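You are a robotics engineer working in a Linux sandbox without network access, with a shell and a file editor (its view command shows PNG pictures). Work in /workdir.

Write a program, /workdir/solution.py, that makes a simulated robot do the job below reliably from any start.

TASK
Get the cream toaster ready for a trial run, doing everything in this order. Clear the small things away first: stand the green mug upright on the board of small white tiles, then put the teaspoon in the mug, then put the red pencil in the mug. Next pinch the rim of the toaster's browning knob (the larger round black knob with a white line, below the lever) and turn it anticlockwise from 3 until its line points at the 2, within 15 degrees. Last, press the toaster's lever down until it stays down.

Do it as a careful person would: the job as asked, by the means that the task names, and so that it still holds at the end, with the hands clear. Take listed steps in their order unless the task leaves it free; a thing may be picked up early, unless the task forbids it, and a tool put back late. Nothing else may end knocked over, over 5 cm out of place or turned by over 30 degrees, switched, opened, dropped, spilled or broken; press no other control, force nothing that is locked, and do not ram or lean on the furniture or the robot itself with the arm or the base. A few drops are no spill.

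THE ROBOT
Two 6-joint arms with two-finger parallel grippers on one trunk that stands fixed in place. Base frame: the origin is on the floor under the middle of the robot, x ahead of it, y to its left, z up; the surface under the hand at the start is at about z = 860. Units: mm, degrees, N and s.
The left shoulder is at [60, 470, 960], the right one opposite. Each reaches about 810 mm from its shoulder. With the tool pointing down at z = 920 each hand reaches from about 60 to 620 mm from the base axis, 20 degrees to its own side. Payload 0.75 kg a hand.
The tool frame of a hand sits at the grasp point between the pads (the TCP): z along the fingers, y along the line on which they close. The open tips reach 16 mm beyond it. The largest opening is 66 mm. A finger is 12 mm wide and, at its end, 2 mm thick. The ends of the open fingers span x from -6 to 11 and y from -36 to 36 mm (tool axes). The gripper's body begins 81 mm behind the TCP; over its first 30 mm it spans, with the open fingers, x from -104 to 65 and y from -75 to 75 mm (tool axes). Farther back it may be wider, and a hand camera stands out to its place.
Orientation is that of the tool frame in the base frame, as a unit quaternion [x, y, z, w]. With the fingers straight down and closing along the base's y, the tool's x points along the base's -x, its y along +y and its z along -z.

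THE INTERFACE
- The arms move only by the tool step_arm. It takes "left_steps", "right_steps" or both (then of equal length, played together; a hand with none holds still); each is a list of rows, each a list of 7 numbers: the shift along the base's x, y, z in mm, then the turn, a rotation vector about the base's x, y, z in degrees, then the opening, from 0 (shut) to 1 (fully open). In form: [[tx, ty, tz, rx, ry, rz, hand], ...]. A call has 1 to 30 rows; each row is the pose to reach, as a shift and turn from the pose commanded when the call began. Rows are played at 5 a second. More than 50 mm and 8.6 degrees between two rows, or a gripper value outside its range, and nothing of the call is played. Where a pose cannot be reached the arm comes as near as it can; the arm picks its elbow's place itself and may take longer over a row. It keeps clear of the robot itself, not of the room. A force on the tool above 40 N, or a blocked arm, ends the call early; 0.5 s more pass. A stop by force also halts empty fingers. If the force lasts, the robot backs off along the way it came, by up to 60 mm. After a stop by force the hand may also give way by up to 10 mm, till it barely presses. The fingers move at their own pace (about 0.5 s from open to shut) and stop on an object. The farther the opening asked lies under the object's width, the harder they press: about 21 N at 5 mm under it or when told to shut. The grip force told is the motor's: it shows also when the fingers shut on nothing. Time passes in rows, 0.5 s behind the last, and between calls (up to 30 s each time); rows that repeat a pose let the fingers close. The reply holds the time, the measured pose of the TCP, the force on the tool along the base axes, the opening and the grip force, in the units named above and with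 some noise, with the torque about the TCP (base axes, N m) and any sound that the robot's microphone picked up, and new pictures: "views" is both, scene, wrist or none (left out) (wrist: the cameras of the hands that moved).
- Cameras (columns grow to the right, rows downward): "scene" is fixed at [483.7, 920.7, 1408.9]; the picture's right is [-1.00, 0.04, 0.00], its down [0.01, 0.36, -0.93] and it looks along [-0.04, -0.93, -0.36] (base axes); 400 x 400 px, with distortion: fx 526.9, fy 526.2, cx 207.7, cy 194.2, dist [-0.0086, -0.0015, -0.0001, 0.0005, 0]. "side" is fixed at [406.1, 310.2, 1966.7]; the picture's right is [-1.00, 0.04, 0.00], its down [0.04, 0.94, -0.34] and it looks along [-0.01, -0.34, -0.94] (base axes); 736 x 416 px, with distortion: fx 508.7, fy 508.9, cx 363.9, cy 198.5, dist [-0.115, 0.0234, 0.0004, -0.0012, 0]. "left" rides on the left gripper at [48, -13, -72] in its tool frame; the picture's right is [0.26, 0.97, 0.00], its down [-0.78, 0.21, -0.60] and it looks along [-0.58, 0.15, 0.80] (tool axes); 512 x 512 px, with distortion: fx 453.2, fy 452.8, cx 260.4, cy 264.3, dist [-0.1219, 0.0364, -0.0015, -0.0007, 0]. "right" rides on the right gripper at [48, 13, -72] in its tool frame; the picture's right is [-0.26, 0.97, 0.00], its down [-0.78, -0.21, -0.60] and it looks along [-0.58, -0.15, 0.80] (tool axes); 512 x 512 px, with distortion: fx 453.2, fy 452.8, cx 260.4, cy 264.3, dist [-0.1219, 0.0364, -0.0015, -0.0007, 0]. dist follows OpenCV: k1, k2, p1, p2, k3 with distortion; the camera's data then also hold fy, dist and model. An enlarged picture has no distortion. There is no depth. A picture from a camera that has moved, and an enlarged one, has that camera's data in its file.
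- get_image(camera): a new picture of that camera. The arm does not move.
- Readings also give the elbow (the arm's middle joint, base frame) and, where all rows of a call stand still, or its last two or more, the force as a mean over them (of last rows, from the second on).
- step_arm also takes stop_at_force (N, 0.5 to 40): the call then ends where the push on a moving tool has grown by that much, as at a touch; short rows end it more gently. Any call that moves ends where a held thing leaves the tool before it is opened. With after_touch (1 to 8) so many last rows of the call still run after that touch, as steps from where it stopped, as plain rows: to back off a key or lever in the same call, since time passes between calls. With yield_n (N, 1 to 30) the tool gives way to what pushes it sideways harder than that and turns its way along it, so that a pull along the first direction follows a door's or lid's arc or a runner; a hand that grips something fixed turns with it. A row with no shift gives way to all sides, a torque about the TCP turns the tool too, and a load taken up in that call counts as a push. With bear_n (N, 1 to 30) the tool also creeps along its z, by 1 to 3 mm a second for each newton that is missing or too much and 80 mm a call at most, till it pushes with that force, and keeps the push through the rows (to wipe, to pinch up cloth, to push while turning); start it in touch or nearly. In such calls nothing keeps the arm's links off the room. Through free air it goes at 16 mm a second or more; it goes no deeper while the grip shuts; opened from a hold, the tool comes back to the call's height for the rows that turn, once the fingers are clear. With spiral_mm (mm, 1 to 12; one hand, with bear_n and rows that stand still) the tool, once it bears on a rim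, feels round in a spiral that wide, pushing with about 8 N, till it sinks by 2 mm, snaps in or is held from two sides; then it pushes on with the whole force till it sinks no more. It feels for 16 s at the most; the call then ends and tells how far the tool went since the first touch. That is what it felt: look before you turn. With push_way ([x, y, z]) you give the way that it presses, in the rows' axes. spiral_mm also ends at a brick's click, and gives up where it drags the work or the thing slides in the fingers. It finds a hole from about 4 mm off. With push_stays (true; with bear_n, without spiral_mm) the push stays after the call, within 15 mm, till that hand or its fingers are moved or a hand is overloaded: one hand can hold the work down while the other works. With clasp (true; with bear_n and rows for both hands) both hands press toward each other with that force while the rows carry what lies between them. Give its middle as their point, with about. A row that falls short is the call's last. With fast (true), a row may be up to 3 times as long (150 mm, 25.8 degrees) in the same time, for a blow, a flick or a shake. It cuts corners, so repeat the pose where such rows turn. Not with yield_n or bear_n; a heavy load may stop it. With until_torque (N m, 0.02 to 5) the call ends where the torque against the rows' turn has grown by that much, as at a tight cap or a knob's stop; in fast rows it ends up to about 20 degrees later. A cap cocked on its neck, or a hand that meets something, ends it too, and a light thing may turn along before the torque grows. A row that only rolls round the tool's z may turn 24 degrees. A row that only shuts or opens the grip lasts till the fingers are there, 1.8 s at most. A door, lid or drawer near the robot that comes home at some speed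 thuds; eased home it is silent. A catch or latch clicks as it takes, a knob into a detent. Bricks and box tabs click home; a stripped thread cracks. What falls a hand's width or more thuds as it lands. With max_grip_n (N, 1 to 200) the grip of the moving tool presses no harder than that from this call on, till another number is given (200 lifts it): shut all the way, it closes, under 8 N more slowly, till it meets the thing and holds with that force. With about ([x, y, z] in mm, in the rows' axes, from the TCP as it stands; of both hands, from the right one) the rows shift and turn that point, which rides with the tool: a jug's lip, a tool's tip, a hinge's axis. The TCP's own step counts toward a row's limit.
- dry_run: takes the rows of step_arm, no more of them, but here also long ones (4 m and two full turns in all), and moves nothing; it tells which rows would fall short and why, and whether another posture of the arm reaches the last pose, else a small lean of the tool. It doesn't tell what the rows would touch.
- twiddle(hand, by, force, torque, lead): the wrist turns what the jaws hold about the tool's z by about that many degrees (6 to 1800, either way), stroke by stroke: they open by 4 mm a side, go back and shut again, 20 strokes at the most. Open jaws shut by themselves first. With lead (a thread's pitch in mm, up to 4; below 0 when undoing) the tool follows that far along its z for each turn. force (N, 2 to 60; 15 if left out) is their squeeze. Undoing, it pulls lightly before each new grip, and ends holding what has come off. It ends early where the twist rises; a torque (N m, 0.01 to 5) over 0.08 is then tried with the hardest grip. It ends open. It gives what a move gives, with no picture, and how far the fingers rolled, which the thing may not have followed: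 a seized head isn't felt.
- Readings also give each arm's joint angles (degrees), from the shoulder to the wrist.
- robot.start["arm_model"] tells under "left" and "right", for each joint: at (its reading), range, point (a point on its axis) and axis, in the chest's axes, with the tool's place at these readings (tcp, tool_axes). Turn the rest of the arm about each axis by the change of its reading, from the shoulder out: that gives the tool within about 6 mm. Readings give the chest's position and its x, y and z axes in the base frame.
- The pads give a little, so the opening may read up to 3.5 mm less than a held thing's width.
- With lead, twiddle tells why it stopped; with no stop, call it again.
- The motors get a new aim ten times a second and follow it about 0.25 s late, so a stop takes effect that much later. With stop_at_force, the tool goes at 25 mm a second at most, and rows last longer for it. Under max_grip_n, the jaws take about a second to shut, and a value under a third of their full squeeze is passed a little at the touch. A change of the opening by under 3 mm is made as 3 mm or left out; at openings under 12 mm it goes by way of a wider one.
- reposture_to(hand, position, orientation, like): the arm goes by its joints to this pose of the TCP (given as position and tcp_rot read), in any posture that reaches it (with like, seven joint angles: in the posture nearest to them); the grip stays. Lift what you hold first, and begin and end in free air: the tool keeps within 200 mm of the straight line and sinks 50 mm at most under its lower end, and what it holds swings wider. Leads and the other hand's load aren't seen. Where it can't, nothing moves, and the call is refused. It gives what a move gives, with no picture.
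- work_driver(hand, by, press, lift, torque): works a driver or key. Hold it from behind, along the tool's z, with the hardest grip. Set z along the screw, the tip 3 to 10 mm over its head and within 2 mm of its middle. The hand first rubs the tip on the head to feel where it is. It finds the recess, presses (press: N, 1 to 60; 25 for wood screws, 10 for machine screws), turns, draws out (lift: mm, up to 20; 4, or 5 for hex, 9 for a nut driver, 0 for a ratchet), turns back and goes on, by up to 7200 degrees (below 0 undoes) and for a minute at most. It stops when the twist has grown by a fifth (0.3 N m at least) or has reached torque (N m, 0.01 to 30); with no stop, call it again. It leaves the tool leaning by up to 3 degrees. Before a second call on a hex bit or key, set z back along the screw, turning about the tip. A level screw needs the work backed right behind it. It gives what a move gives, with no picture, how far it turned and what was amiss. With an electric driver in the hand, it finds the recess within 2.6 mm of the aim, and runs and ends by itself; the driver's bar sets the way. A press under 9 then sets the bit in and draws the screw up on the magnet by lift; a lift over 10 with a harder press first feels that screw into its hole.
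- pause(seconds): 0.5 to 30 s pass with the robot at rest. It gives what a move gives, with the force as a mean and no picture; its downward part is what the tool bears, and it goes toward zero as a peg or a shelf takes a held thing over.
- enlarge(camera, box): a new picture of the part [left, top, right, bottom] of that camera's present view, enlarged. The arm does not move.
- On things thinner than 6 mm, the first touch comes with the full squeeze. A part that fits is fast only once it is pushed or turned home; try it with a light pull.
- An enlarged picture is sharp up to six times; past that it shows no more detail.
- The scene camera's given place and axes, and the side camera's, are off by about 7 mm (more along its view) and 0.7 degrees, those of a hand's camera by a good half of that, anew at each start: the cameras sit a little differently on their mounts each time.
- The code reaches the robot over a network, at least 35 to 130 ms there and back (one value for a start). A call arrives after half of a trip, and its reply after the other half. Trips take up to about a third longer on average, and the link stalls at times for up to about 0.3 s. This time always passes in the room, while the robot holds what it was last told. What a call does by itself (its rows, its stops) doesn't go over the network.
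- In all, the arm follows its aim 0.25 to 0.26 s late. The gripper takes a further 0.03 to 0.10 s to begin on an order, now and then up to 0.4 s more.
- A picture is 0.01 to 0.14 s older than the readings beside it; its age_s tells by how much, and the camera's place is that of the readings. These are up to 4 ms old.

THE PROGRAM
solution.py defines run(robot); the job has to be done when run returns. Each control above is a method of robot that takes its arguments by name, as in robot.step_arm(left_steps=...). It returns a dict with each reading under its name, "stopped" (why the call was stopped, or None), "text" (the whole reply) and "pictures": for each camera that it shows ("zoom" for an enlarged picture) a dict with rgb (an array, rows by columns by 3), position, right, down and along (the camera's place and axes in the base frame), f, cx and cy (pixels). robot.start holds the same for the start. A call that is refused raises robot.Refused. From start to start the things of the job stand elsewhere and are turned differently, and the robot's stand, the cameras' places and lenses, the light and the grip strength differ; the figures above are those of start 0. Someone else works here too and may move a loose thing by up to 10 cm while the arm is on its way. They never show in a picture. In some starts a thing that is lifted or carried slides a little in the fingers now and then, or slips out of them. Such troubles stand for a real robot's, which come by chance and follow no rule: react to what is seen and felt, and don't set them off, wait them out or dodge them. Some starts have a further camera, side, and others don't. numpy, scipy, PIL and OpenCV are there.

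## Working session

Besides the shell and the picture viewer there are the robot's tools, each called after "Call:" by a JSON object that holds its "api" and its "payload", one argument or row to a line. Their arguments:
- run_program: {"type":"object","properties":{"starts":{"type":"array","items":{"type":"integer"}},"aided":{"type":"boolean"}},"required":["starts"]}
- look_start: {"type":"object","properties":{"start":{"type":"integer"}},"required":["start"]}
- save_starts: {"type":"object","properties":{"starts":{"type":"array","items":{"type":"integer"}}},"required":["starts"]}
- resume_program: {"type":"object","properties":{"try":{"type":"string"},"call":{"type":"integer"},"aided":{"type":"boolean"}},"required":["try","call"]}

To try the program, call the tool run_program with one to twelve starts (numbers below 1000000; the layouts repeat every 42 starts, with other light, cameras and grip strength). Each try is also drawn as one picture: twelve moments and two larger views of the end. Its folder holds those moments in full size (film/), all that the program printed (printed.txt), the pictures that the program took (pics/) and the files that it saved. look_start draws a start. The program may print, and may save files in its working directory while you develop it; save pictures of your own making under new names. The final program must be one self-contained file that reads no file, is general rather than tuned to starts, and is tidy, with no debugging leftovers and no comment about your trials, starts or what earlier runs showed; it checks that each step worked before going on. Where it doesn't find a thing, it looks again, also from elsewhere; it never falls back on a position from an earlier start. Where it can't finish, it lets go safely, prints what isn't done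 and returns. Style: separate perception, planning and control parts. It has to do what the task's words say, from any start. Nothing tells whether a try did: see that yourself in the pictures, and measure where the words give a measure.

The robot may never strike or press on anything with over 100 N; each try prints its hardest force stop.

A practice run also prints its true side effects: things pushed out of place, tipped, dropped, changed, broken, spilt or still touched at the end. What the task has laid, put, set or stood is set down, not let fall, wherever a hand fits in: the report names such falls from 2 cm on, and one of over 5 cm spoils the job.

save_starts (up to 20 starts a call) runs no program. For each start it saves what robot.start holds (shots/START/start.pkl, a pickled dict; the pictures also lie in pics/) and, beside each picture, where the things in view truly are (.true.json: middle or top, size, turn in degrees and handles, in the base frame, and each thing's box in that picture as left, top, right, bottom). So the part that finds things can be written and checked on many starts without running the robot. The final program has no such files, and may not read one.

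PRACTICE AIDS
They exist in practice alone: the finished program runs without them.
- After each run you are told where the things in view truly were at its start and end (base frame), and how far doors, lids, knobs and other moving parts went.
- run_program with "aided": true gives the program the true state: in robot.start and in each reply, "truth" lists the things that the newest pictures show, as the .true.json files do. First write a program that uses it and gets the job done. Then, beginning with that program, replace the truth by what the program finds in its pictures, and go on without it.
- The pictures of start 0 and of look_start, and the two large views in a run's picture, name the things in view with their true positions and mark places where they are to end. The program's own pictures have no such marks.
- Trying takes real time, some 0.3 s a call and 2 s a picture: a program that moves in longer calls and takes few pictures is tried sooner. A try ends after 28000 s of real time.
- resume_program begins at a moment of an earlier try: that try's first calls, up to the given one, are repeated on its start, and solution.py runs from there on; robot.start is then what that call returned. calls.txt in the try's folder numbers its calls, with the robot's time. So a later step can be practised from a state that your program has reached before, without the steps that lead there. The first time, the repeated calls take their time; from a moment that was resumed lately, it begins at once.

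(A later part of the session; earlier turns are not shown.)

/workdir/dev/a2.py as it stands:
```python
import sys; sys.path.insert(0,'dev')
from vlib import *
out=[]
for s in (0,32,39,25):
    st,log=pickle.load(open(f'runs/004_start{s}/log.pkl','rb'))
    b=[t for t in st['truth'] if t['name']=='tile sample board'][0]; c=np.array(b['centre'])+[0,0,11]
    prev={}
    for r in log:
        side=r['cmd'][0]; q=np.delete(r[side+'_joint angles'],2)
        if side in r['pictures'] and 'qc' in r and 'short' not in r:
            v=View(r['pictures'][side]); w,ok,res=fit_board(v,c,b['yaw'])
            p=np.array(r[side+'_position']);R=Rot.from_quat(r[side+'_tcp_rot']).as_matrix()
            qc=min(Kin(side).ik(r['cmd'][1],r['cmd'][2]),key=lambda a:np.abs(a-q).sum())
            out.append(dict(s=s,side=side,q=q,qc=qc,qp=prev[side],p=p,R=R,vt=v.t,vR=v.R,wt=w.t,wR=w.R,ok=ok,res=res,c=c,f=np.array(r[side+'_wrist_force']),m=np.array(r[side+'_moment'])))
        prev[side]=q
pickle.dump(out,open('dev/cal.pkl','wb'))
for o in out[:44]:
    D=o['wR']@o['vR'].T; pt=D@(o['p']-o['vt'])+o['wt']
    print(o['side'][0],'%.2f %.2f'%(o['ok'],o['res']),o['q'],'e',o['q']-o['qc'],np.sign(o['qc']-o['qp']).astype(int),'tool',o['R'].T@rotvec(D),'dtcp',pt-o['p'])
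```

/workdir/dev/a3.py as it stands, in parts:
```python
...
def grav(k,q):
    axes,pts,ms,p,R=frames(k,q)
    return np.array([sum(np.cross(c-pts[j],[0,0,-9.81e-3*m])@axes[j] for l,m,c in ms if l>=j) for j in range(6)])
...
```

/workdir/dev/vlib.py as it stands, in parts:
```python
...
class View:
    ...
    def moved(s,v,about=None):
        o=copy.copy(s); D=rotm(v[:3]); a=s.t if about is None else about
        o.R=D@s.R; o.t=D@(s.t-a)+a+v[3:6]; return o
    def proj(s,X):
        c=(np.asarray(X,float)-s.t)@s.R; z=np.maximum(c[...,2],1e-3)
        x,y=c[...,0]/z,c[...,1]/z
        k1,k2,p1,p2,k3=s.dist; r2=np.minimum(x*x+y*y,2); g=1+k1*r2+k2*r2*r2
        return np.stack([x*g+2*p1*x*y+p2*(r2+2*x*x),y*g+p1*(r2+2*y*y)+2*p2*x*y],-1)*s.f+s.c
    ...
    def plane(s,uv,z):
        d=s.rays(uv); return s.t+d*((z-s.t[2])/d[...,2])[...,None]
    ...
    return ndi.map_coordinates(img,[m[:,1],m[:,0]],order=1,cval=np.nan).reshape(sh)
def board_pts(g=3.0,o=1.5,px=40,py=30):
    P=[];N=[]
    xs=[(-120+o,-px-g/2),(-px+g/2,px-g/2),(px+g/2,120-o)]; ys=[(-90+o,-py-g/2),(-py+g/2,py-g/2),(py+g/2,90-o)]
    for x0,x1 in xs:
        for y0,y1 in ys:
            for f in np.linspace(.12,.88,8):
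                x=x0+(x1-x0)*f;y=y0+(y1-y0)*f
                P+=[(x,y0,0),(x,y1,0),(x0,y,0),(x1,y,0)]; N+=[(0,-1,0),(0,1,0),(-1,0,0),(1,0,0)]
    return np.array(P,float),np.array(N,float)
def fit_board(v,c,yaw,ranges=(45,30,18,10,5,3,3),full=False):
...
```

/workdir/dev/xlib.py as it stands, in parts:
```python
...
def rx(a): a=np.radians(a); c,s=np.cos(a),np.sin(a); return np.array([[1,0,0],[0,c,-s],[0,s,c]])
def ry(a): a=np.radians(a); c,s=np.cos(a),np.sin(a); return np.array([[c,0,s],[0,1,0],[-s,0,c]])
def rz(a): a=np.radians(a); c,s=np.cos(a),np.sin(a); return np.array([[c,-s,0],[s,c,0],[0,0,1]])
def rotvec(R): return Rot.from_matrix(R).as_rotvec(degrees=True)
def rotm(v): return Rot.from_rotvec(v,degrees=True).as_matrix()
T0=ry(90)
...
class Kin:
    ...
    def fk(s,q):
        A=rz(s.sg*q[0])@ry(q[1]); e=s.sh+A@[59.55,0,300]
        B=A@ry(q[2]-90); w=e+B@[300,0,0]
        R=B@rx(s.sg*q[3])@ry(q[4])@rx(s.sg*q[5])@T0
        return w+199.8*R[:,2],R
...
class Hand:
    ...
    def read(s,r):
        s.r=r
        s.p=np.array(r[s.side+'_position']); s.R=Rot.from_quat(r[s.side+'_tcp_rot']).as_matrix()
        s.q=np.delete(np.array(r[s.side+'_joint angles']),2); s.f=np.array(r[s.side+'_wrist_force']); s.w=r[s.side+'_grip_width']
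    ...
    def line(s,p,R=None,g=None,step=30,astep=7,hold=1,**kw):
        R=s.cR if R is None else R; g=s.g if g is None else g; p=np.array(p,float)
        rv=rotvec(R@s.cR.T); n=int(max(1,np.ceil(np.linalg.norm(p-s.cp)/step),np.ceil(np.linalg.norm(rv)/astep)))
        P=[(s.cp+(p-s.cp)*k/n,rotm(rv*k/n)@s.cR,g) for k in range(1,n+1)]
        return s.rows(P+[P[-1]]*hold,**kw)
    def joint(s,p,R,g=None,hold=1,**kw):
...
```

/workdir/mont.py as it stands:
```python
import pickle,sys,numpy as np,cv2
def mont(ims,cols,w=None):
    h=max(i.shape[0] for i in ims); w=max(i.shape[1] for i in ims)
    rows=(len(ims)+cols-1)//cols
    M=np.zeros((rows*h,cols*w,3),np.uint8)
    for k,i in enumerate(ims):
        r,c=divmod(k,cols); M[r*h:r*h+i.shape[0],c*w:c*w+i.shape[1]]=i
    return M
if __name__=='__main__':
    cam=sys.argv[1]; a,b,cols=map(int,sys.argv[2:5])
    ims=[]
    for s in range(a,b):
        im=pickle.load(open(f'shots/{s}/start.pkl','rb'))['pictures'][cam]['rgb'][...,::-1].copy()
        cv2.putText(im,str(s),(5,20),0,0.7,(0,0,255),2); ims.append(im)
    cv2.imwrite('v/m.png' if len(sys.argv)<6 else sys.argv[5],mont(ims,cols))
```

```bash
cd /workdir; sed -i 's/def board_pts(g=3.0,o=1.5/def board_pts(g=4.0,o=2.0/' dev/vlib.py; python3 dev/a2.py >/dev/null; cat > dev/a4.py <<'E'
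import sys; sys.path.insert(0,'dev')
from a3 import *
groups=dict(off=(6,3),cam=(3,4),camr=(3,.4),b=(3,.4),base=(3,20),tilt=(2,3),ln=(3,10),camr2=(3,4),scale=(6,.05),harm=(12,2),comp=(6,3),play=(6,1),twist=(4,2))
def model(k,o,g,P):
    q=o['q']; z=lambda n:P.get(n,np.zeros(groups[n][0]))
    a=np.radians(q)
    q=q+z('off')+z('scale')*(q-[40,10,70,0,80,0])+z('harm')[:6]*np.sin(a)+z('harm')[6:]*np.cos(a)+z('comp')*g+z('play')*np.tanh(g/np.array([1,.3,.2,.05,.05,.02]))
    tw=z('twist')
    A=rotm([*z('tilt'),0])@rz(k.sg*q[0])@rx(tw[0])@ry(q[1]); e=k.sh+z('base')+A@[59.55,0,300+z('ln')[0]]
    B=A@rz(tw[1])@ry(q[2]-90); w=e+B@[300+z('ln')[1],z('ln')[2],0]
    R=B@rz(tw[2])@rx(k.sg*q[3])@ry(q[4])@rz(tw[3])@rx(k.sg*q[5])@T0
    return w+199.8*R[:,2],R
sets=[(s,side) for s in (0,32,39,25) for side in('left','right')]
def run(extra,verbose=False):
  tot=[]
  for s,side in sets:
        k=Kin(side); O=[o for o in D if o['s']==s and o['side']==side and o['ok']>.75 and o['res']<.9 and np.linalg.norm(rotvec(o['wR']@o['vR'].T))<10]
        Rc=Rot.from_matrix([o['R'].T@o['vR'] for o in O]).mean().as_matrix(); tc=np.array([48,13*k.sg,-72.])
        G=[grav(k,o['q']) for o in O]
        names=['off','cam','camr','b']+extra; sig=np.concatenate([[groups[n][1]]*groups[n][0] for n in names])
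        def unpack(x):
            P={};i=0
            for n in names: P[n]=x[i:i+groups[n][0]]; i+=groups[n][0]
            return P
        def res(x):
            P=unpack(x); r=[]
            for o,g in zip(O,G):
                p,R=model(k,o,g,P); ct=p+R@(tc+P['cam']); cR=R@rotm(P['camr']+P.get('camr2',0))@Rc
                cc=o['c']+[P['b'][0],P['b'][1],0]
                Z=rz(P['b'][2]); wt=Z@(o['wt']-o['c'])+cc; wR=Z@o['wR']
                r+=[*((cc-ct)@cR-(cc-wt)@wR),*(rotvec(cR@wR.T)*3)]
            return np.r_[r,x/sig]
        f=least_squares(res,np.zeros(len(sig)),loss='soft_l1',f_scale=2,max_nfev=12); r=f.fun[:-len(sig)].reshape(-1,6); tot.append(r)
        if verbose: print(s,side,np.sqrt((r**2).mean(0))/[1,1,1,3,3,3],unpack(f.x))
  r=np.vstack(tot); print(extra,np.sqrt((r**2).mean(0))/[1,1,1,3,3,3],flush=True)
if __name__=='__main__':
  for e in sys.argv[1:]: run([a for a in e.strip('+').split(',') if a],e.endswith('+'))
E
python3 dev/a4.py , base tilt ln camr2 scale harm twist base,tilt
```

```text
[] [1.28 1.14 2.31 0.96 0.91 0.26]
['base'] [1.16 1.05 2.35 0.86 0.92 0.27]
['tilt'] [0.94 0.95 2.18 0.79 0.67 0.25]
['ln'] [1.22 1.1  2.43 0.87 0.89 0.26]
['camr2'] [1.28 1.14 2.31 0.96 0.91 0.26]
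['scale'] [2.13 2.39 3.55 1.33 1.29 0.59]
['harm'] [0.96 1.03 2.17 0.92 0.86 0.31]
['twist'] [1.24 1.2  2.48 0.89 0.85 0.27]
['base', 'tilt'] [0.85 0.9  2.19 0.76 0.66 0.25]
```

```bash
cd /workdir; cat > dev/a5.py <<'E'
import sys; sys.path.insert(0,'dev')
from vlib import *
from mont import mont
s=25
st,log=pickle.load(open(f'runs/004_start{s}/log.pkl','rb'))
b=[t for t in st['truth'] if t['name']=='tile sample board'][0]; c=np.array(b['centre'])+[0,0,11]
ims=[]
for r in log[2:14]:
    side=r['cmd'][0]
    v=View(r['pictures'][side]); x,P,N,e,n=fit_board(v,c,b['yaw'],full=True); w=v.moved(x,c)
    E=(w.plane(e,882)-c)@rz(b['yaw'])
    o=[]
    for ax in(0,1):
        m=N[:,ax]!=0
        o+=[np.median(E[m&(P[:,ax]==u),ax]) for u in np.unique(P[m,ax])]
    a=w.proj(P@rz(b['yaw']).T+c); res=((e-a)*n).sum(1)
    print(np.array(o),np.median(np.abs(res)).round(2),((w.t-c)@rz(b['yaw'])))
    im=cv2.resize(v.rgb[...,::-1],None,fx=2,fy=2,interpolation=cv2.INTER_CUBIC)
    for p,d,nn in zip(a,res,n):
        cv2.line(im,tuple((2*p+.5).astype(int)),tuple((2*(p+nn*d*8)+.5).astype(int)),(0,0,255),1); cv2.circle(im,tuple((2*p+.5).astype(int)),1,(255,0,0),-1)
    ims.append(im)
cv2.imwrite('v/a.png',mont(ims[2:6],2))
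E
PYTHONPATH=. python3 dev/a5.py
```

```text
Traceback (most recent call last):
  File "/workdir/dev/a5.py", line 2, in <module>
    from vlib import *
  File "/workdir/dev/vlib.py", line 1, in <module>
    import numpy as np, cv2, pickle, copy
ModuleNotFoundError: No module named 'cv2'
```

View /workdir/v/a.png

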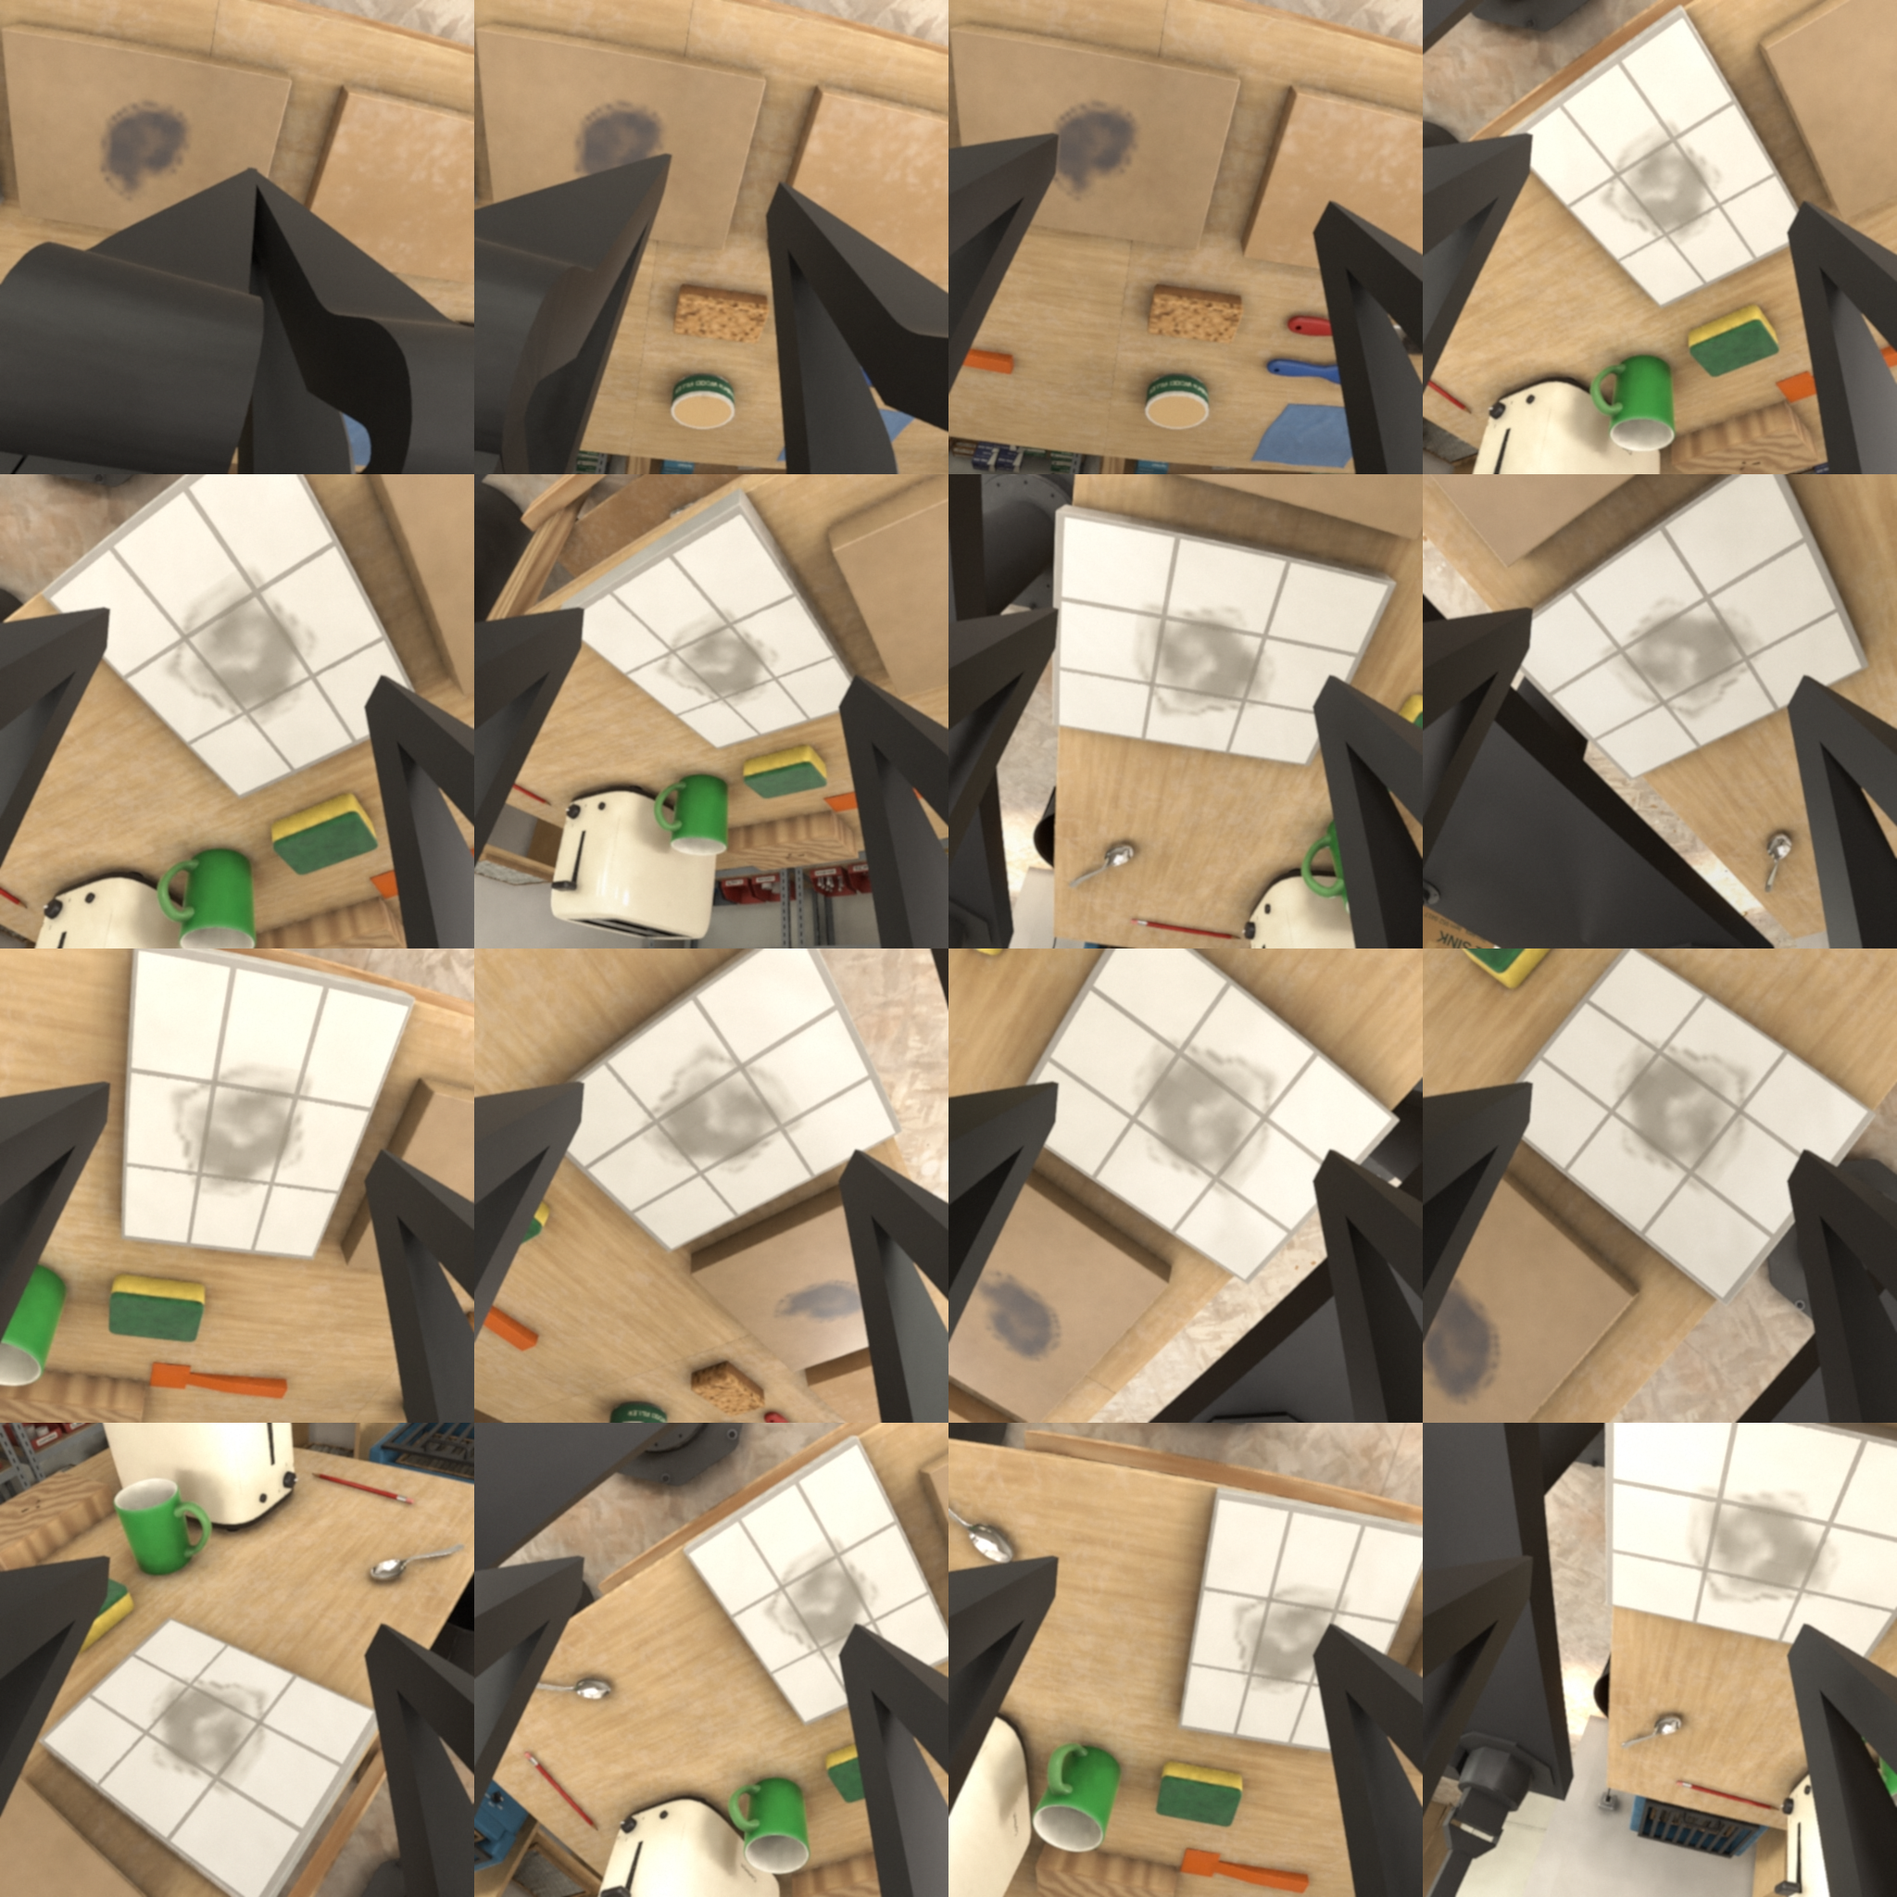

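```bash
cd /workdir; cp mont.py dev/; python3 dev/a5.py
```

```text
[-117.7  -42.   -38.3   37.6   42.   120.3  -88.   -32.   -28.    28.    32.    89.2] 0.25 [-346.   -23.9  274.3]
[-116.8  -41.4  -38.3   37.7   41.3  118.4  -88.   -32.2  -28.2   28.    32.    88.3] 0.26 [-251.5   50.3  257.3]
[-117.2  -41.8  -38.3   37.7   41.1  118.4  -88.2  -32.   -28.2   28.2   32.    89.3] 0.27 [-225.4  -18.8  321.2]
[-116.8  -41.7  -38.    37.8   41.2  118.   -88.4  -32.   -28.1   28.5   32.3   88.4] 0.27 [-111.4   -0.1  273. ]
[-117.8  -41.8  -37.8   38.    41.8  117.6  -88.   -32.4  -28.4   28.2   32.2   89.3] 0.29 [  4.4  71.2 322.3]
[-117.6  -42.   -37.9   37.9   41.9  117.5  -89.   -31.9  -28.2   28.2   31.8   88.2] 0.3 [  16.9 -147.3  266.9]
[-117.6  -42.   -38.    37.8   41.6  117.4  -89.1  -32.   -28.2   28.2   31.9   88.3] 0.27 [  -0.4 -114.5  302.8]
[-117.3  -41.8  -37.8   38.    41.8  117.5  -88.9  -31.8  -28.2   28.3   31.8   88.3] 0.28 [ 15.1 -93.9 397.5]
[-116.5  -41.8  -37.8   37.5   41.3  118.   -88.5  -32.1  -28.2   28.5   32.3   88.4] 0.46 [-47.9 -17.8 301.2]
[-116.4  -41.8  -38.    37.8   41.3  118.2  -88.4  -32.2  -28.2   28.2   32.    88.4] 0.26 [-138.3   20.3  360.9]
[-116.8  -41.8  -38.2   37.7   41.2  118.3  -88.4  -32.   -28.2   28.4   32.    88.6] 0.26 [-187.3  -56.9  277.3]
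[-116.9  -41.8  -38.1   38.    41.4  118.2  -88.3  -31.7  -27.9   28.2   31.7   88. ] 0.42 [ -97.1 -168.9  212.5]
```

View /workdir/v/a.png

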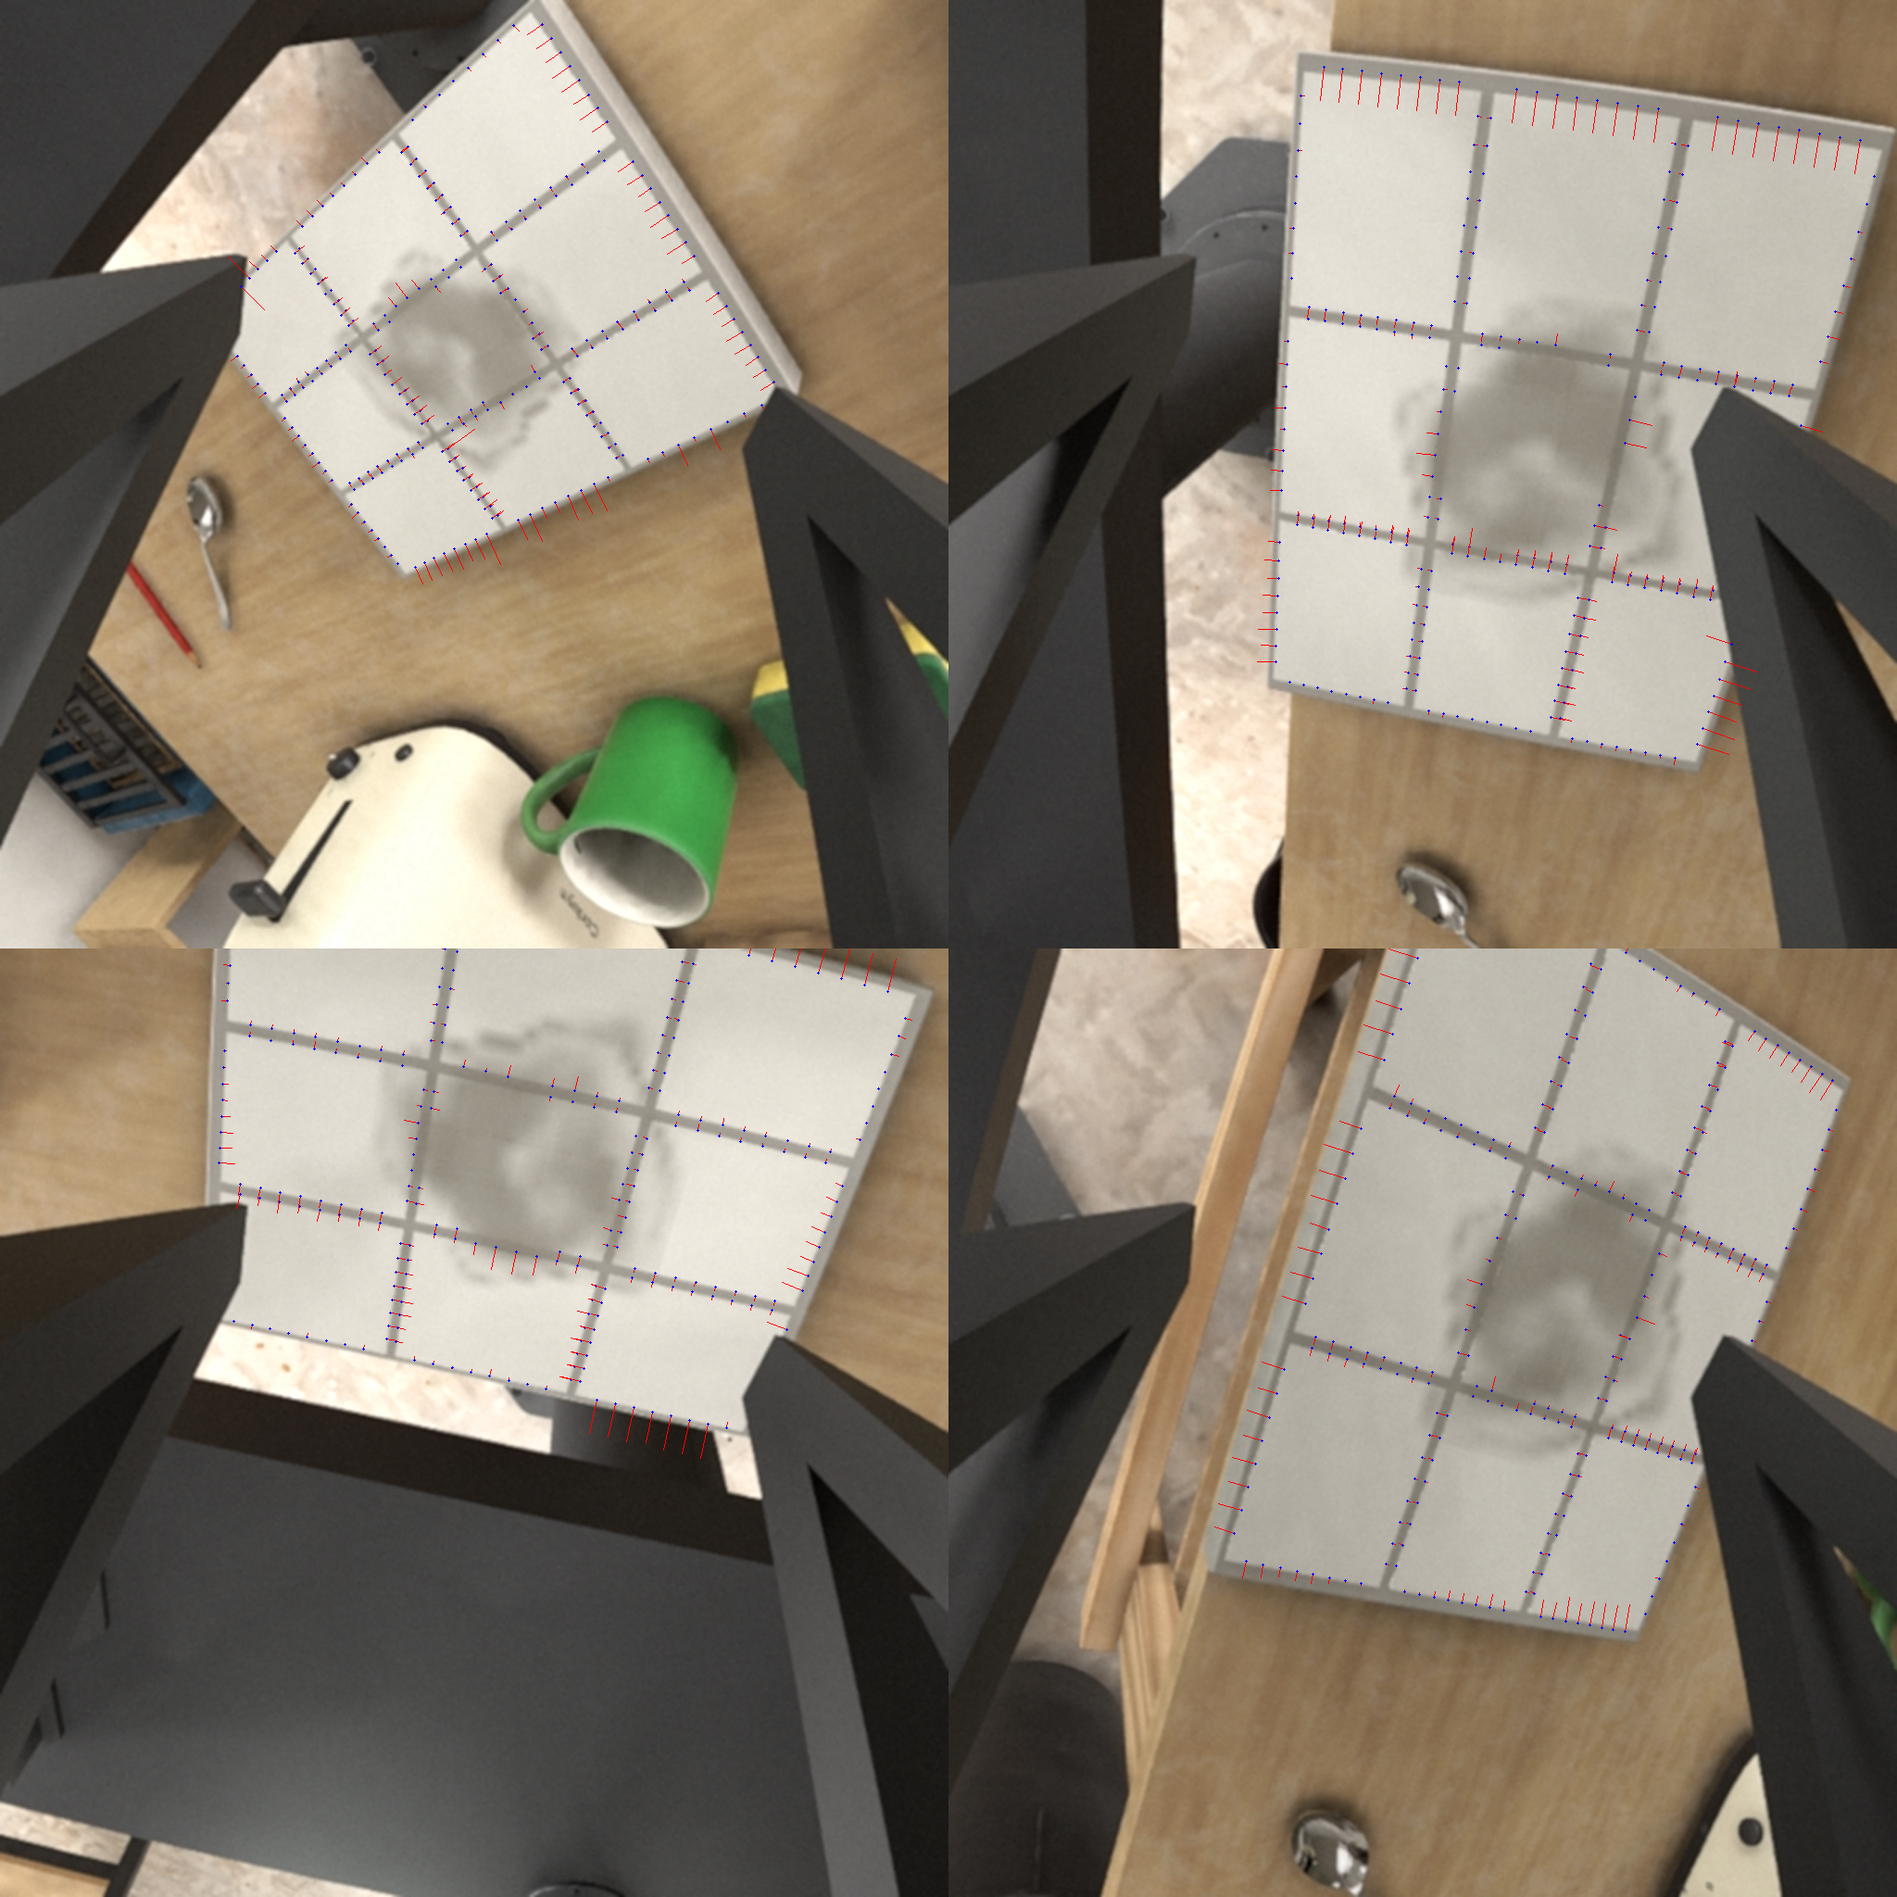

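```bash
cd /workdir; cat > dev/a6.py <<'E'
import sys; sys.path.insert(0,'dev')
from vlib import *
from scipy.sparse import lil_matrix
np.set_printoptions(precision=3)
V=[]
for s in (25,39):
  st,log=pickle.load(open(f'runs/004_start{s}/log.pkl','rb'))
  b=[t for t in st['truth'] if t['name']=='tile sample board'][0]; c=np.array(b['centre'])+[0,0,11]
  for r in log[2:40:2]:
    side=r['cmd'][0]
    if side not in r['pictures']: continue
    v=View(r['pictures'][side]); x,P,N,e,n=fit_board(v,c,b['yaw'],full=True); w=v.moved(x,c)
    if np.linalg.norm(x[:3])>8 or len(P)<220: continue
    w.t=(w.t-c)@rz(b['yaw']); w.R=rz(b['yaw']).T@w.R
    V.append((w,P,N,e,n))
print(len(V))
w=V[4][0]
g=np.stack(np.meshgrid(np.arange(-130,130,.2),np.arange(-100,100,.2)),-1); uv=w.proj(np.dstack([g,0*g[...,:1]])).astype(np.float32)
cv2.imwrite('v/a.png',cv2.remap(w.rgb[...,::-1],uv[...,0],uv[...,1],cv2.INTER_CUBIC))
lv=[np.array([-118,-42,-38,38,42,118.]),np.array([-88,-32,-28,28,32,88.])]
for free in (0,1):
  def res(x):
    r=[]
    for i,(w,P,N,e,n) in enumerate(V):
        u=w.moved(x[18+6*i:24+6*i],np.zeros(3)); Q=P.copy()
        u.f=w.f*(1+x[12:14]/100); u.c=w.c+x[14:16]; u.dist=w.dist+np.r_[x[16:18]/100,0,0,0]
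        for ax in(0,1):
            m=N[:,ax]!=0; Q[m,ax]+=x[6*ax:6*ax+6][np.searchsorted(lv[ax],P[m,ax])]
        r.append(((u.proj(Q)-e)*n).sum(1))
    return np.concatenate(r+[x[:12]*.3,x[12:18]*(.01 if free else 100)])
  S=lil_matrix((len(res(np.zeros(18+6*len(V)))),18+6*len(V))); k=0; S[:,:18]=1
  for i,v in enumerate(V): S[k:k+len(v[1]),18+6*i:24+6*i]=1; k+=len(v[1])
  from scipy.optimize._numdiff import approx_derivative
  f=least_squares(res,np.zeros(18+6*len(V)),jac=lambda x:approx_derivative(res,x,method='2-point',sparsity=S).toarray(),loss='cauchy',f_scale=.3,max_nfev=40)
  print(lv[0]+f.x[:6],lv[1]+f.x[6:12],f.x[12:18],np.median(np.abs(f.fun)),f.cost)
E
python3 dev/a6.py
```

```text
34
[-116.073  -41.148  -37.222   37.698   41.656  116.639] [-88.788 -32.38  -28.463  28.063  31.966  88.706] [ 0.001 -0.    -0.    -0.    -0.    -0.   ] 0.1397804190673 170.81364409430034
[-116.289  -41.228  -37.297   37.733   41.695  116.81 ] [-88.897 -32.397 -28.476  28.133  32.041  88.872] [ 0.21   0.19  -0.162 -0.067 -0.068 -0.376] 0.13961931521594262 169.8781937270276
```

View /workdir/v/a.png

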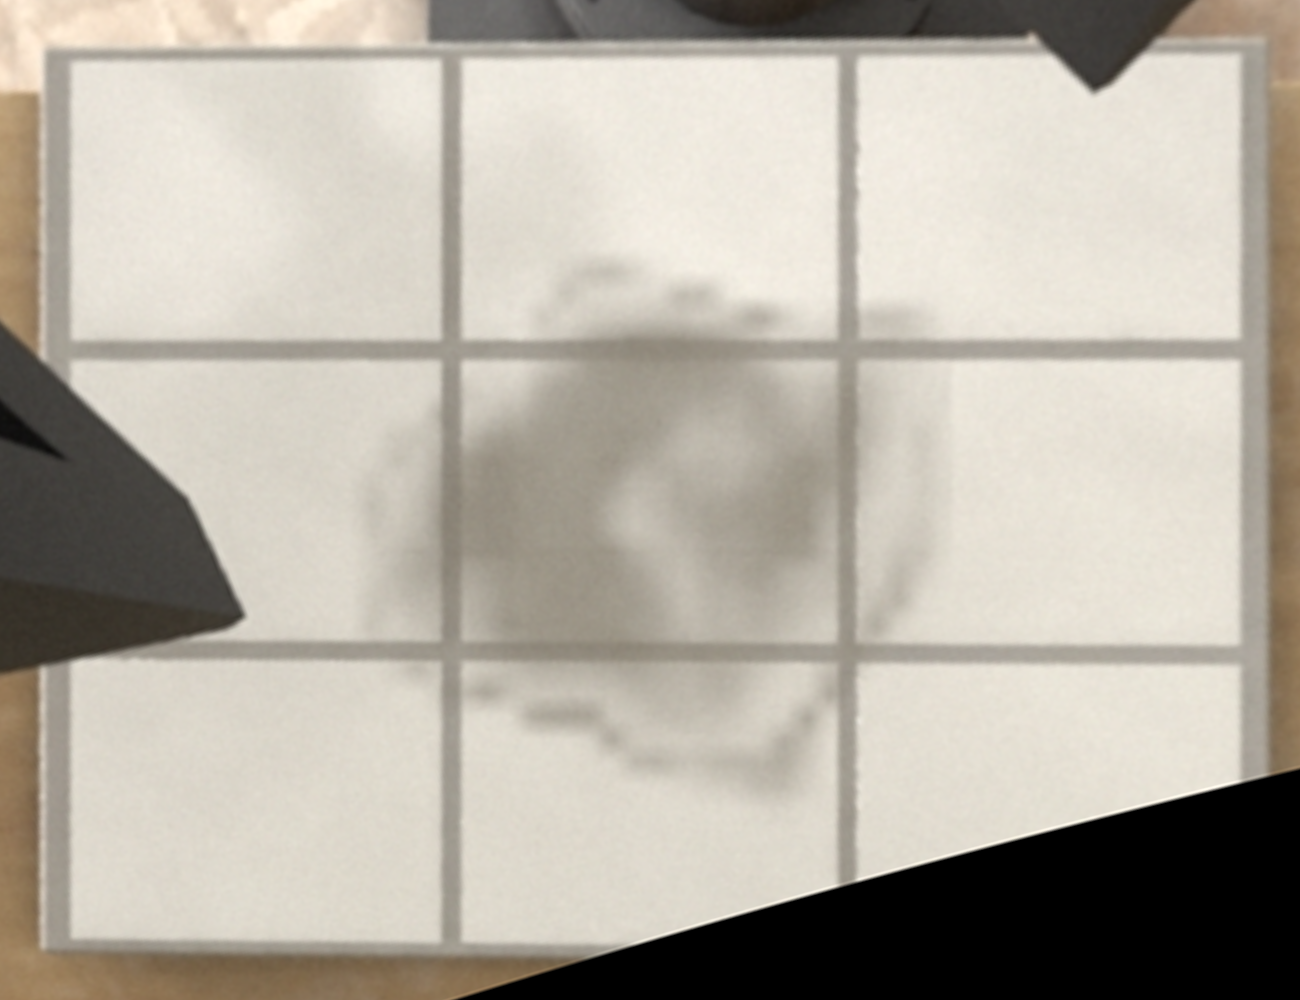

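```bash
cd /workdir; python3 - <<'E'
s=open('dev/vlib.py').read()
s=s.replace("def board_pts(g=4.0,o=2.0,px=40,py=30):","def board_pts(g=3.8,px=38.5,py=29.5):").replace("xs=[(-120+o,-px-g/2),(-px+g/2,px-g/2),(px+g/2,120-o)]; ys=[(-90+o,-py-g/2),(-py+g/2,py-g/2),(py+g/2,90-o)]","xs=[(px*(k-1)+g/2,px*(k+1)-g/2) for k in(-2,0,2)]; ys=[(py*(k-1)+g/2,py*(k+1)-g/2) for k in(-2,0,2)]")
open('dev/vlib.py','w').write(s)
E
python3 dev/a2.py >/dev/null; sed -i "s/o\['res'\]<.9/o['res']<.3/" dev/a4.py; python3 dev/a4.py ,+ base tilt ln camr2 harm twist comp play
```

```text
0 left [0.47 0.34 0.54 0.29 0.09 0.06] {'off': array([-0.02,  0.17, -0.17, -0.23,  0.64, -3.78]), 'cam': array([ 1.66, -0.46,  0.52]), 'camr': array([ 0.01, -0.22,  0.06]), 'b': array([-0.3 ,  0.31, -0.19])}
0 right [0.59 0.5  0.74 0.22 0.15 0.11] {'off': array([ 0.97,  0.24,  0.22, -2.45, -0.79, -1.1 ]), 'cam': array([ 3.04, -5.06, -5.18]), 'camr': array([-0.1 , -0.56,  0.02]), 'b': array([-0.17, -0.38,  0.21])}
32 left [0.58 0.35 0.65 0.12 0.19 0.06] {'off': array([-1.87,  0.12, -0.13,  3.33,  1.86, -2.45]), 'cam': array([-1.34, -4.11,  0.23]), 'camr': array([0.3 , 0.07, 0.07]), 'b': array([-0.79,  0.73,  1.27])}
32 right [0.4  0.42 0.34 0.14 0.09 0.06] {'off': array([ 0.41,  0.48, -0.46, -1.74,  0.99, -0.53]), 'cam': array([-0.51, -1.8 ,  5.23]), 'camr': array([-0.04,  0.11,  0.  ]), 'b': array([-0.25, -0.49,  0.34])}
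39 left [0.62 0.43 0.4  0.1  0.17 0.06] {'off': array([ 1.08,  0.22, -0.14, -1.66, -1.28, -0.68]), 'cam': array([ 2.74, -1.76,  0.15]), 'camr': array([-0.07, -0.15,  0.02]), 'b': array([ 0.68, -1.02, -0.8 ])}
39 right [0.51 0.8  0.52 0.09 0.16 0.05] {'off': array([-1.04,  0.09, -0.29,  0.94,  2.71, -0.25]), 'cam': array([-3.85,  2.6 ,  1.24]), 'camr': array([ 0.33, -0.13, -0.03]), 'b': array([-0.69, -1.23, -1.27])}
25 left [0.42 0.44 0.43 0.17 0.28 0.05] {'off': array([-0.87, -0.33,  0.49,  2.33, -0.51,  0.78]), 'cam': array([ 1.59, -2.8 , -3.43]), 'camr': array([ 0.15, -0.57,  0.  ]), 'b': array([ 0.31, -0.37,  0.28])}
25 right [0.43 0.48 0.96 0.14 0.19 0.08] {'off': array([ 0.66, -0.09,  0.27, -1.17, -1.25, -2.71]), 'cam': array([-1.23,  0.82, -2.26]), 'camr': array([-0.12, -0.36, -0.05]), 'b': array([0.06, 0.12, 0.03])}
[] [0.51 0.49 0.6  0.17 0.18 0.07]
['base'] [0.42 0.41 0.53 0.15 0.17 0.07]
['tilt'] [0.46 0.44 0.56 0.15 0.12 0.06]
['ln'] [0.42 0.43 0.6  0.16 0.17 0.07]
['camr2'] [0.5  0.49 0.6  0.17 0.18 0.07]
['harm'] [0.39 0.37 0.46 0.16 0.15 0.09]
['twist'] [0.48 0.48 0.62 0.16 0.17 0.07]
['comp'] [0.44 0.44 0.54 0.16 0.16 0.07]
['play'] [0.47 0.49 0.6  0.16 0.16 0.07]
```

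```bash
cd /workdir; cat > dev/x3.py <<'E'
import builtins
def run(robot):
    log=[]; rng=np.random.default_rng(int(robot.start['left_position'][2]*10))
    global print
    print=lambda *a,**k:None
    for side in('left','right'):
        h=Hand(robot,side,log)
        for q in ([0,-20,85,0,100,0],[5,10,70,0,80,40],[0,30,30,20,70,-60],[-10,15,55,-40,40,120],[0,-30,110,30,70,0]):
            q=np.array(q,float); p,R=h.kin.fk(q)
            if not log or log[-1]['cmd'][0]!=side:
                r=robot.reposture_to(hand=side,position=list(p),orientation=list(Rot.from_matrix(R).as_quat())); h.cp,h.cR=p,R; h.read(r)
                r=dict(r); r['cmd']=(side,p,R,1); r['qc']=q; log.append(r)
            qq=q.copy()
            for k,(amp,hold) in enumerate([(0,1),(0,5),(4,1),(0,3),(4,0),(0,3),(1,1),(.5,1),(.5,1),(3,2),(1,1),(.3,1),(3,1),(3,1)]):
                qq=qq+amp*rng.choice([-1,1],6)*rng.uniform(.6,1.2,6)
                r=h.joint(*h.kin.fk(qq),views='none',hold=hold); r['qc']=qq.copy(); r['hold']=hold
        h.joint(*h.kin.fk(np.array([-15,-25,85,0,100,0.])),views='none')
    pickle.dump((robot.start,log),open('log.pkl','wb'))
E
cat dev/xlib.py dev/x3.py > solution.py
```

```text
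(no output)
```

Call:
{"api": "run_program", "payload": {
  "starts": [1,2,3]
}}

```text
start 1: the program ran to its end; ended at 197 s after 144 calls; force stops 0; side effects: none; picture: runs/005_start1/film.png
truly, at the start (base frame, mm): mug middle [626.0, 150.0, 907.0], turned 2.0 degrees; tile sample board middle [412.0, 313.0, 871.0], turned 102.0 degrees; teaspoon middle [392.0, 104.0, 867.0], turned 39.0 degrees; pencil middle [382.0, -160.0, 864.0], turned 51.0 degrees; toaster browning dial middle [514.0, -30.0, 898.0], turned to 100.0 degrees (shut 0.0, open 250.0); toaster lever middle [623.0, 0.0, 986.0], slid to -0.0 (shut 0.0, open 76.0); grout sponge middle [582.0, 300.0, 876.0]
truly, at the end (base frame, mm): mug middle [626.0, 150.0, 907.0], turned 2.0 degrees; tile sample board middle [412.0, 313.0, 871.0], turned 102.0 degrees; teaspoon middle [392.0, 104.0, 867.0], turned 39.0 degrees; pencil middle [382.0, -160.0, 864.0], turned 51.0 degrees; toaster browning dial middle [514.0, -30.0, 898.0], turned to 100.0 degrees (shut 0.0, open 250.0); toaster lever middle [623.0, 0.0, 986.0], slid to -0.0 (shut 0.0, open 76.0); marked panel middle [382.0, 590.0, 875.0], turned -90.0 degrees
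truly, parts that move: toaster browning dial turns from 0 (shut) to 250 (open) degrees: 100 at the start, 100 to 100 on the way, 100 at the end; toaster lever slides from 0 (shut) to 76 (open) mm: -0 at the start, -0 to -0 on the way, -0 at the end; vacuum lifter plunger slides from 0 (shut) to 20 (open) mm: -0 at the start, -0 to -0 on the way, -0 at the end; vacuum release button slides from 0 (shut) to 4 (open) mm: -0 at the start, -0 to -0 on the way, -0 at the end

start 2: the program ran to its end; ended at 194 s after 144 calls; force stops 0; side effects: none; picture: runs/005_start2/film.png
truly, at the start (base frame, mm): mug middle [677.0, 162.0, 907.0], turned 0.0 degrees; tile sample board middle [425.0, 310.0, 871.0], turned 172.0 degrees; teaspoon middle [528.0, -63.0, 867.0], turned 103.0 degrees; pencil middle [411.0, -128.0, 864.0], turned 35.0 degrees; toaster browning dial middle [602.0, -60.0, 898.0], turned to 100.0 degrees (shut 0.0, open 250.0); toaster lever middle [711.0, -30.0, 986.0], slid to -0.0 (shut 0.0, open 76.0); marked panel middle [470.0, 560.0, 875.0], turned -90.0 degrees; MDF panel middle [470.0, 850.0, 875.0], turned -90.0 degrees
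truly, at the end (base frame, mm): mug middle [677.0, 162.0, 907.0], turned 0.0 degrees; tile sample board middle [425.0, 310.0, 871.0], turned 172.0 degrees; teaspoon middle [528.0, -63.0, 867.0], turned 103.0 degrees; pencil middle [411.0, -128.0, 864.0], turned 35.0 degrees; toaster browning dial middle [602.0, -60.0, 898.0], turned to 100.0 degrees (shut 0.0, open 250.0); toaster lever middle [711.0, -30.0, 986.0], slid to -0.0 (shut 0.0, open 76.0); marked panel middle [470.0, 560.0, 875.0], turned -90.0 degrees
truly, parts that move: toaster browning dial turns from 0 (shut) to 250 (open) degrees: 100 at the start, 100 to 100 on the way, 100 at the end; toaster lever slides from 0 (shut) to 76 (open) mm: -0 at the start, -0 to -0 on the way, -0 at the end; vacuum lifter plunger slides from 0 (shut) to 20 (open) mm: -0 at the start, -0 to -0 on the way, -0 at the end; vacuum release button slides from 0 (shut) to 4 (open) mm: -0 at the start, -0 to -0 on the way, -0 at the end

start 3: the program ran to its end; ended at 191 s after 144 calls; force stops 0; side effects: none; picture: runs/005_start3/film.png
truly, at the start (base frame, mm): mug middle [612.0, 41.0, 907.0], turned -3.0 degrees; tile sample board middle [373.0, 206.0, 871.0], turned -93.0 degrees; teaspoon middle [471.0, -29.0, 867.0], turned 146.0 degrees; pencil middle [455.0, -263.0, 864.0], turned 162.0 degrees; toaster browning dial middle [552.0, -156.0, 898.0], turned to 100.0 degrees (shut 0.0, open 250.0); toaster lever middle [661.0, -126.0, 986.0], slid to -0.0 (shut 0.0, open 76.0); marked panel middle [420.0, 464.0, 875.0], turned -90.0 degrees; toaster cancel button middle [555.0, -96.0, 898.0], slid to -0.0 (shut 0.0, open 2.0); MDF panel middle [420.0, 754.0, 875.0], turned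 -90.0 degrees
truly, at the end (base frame, mm): mug middle [612.0, 41.0, 907.0], turned -3.0 degrees; tile sample board middle [373.0, 206.0, 871.0], turned -93.0 degrees; teaspoon middle [471.0, -29.0, 867.0], turned 146.0 degrees; pencil middle [455.0, -263.0, 864.0], turned 162.0 degrees; toaster browning dial middle [552.0, -156.0, 898.0], turned to 100.0 degrees (shut 0.0, open 250.0); toaster lever middle [661.0, -126.0, 986.0], slid to -0.0 (shut 0.0, open 76.0); marked panel middle [420.0, 464.0, 875.0], turned -90.0 degrees; MDF panel middle [420.0, 754.0, 875.0], turned -90.0 degrees
truly, parts that move: toaster browning dial turns from 0 (shut) to 250 (open) degrees: 100 at the start, 100 to 100 on the way, 100 at the end; toaster lever slides from 0 (shut) to 76 (open) mm: -0 at the start, -0 to -0 on the way, -0 at the end; toaster cancel button slides from 0 (shut) to 2 (open) mm: -0 at the start, -0 to -0 on the way, -0 at the end; vacuum lifter plunger slides from 0 (shut) to 20 (open) mm: -0 at the start, -0 to -0 on the way, -0 at the end; vacuum release button slides from 0 (shut) to 4 (open) mm: -0 at the start, -0 to -0 on the way, -0 at the end
```

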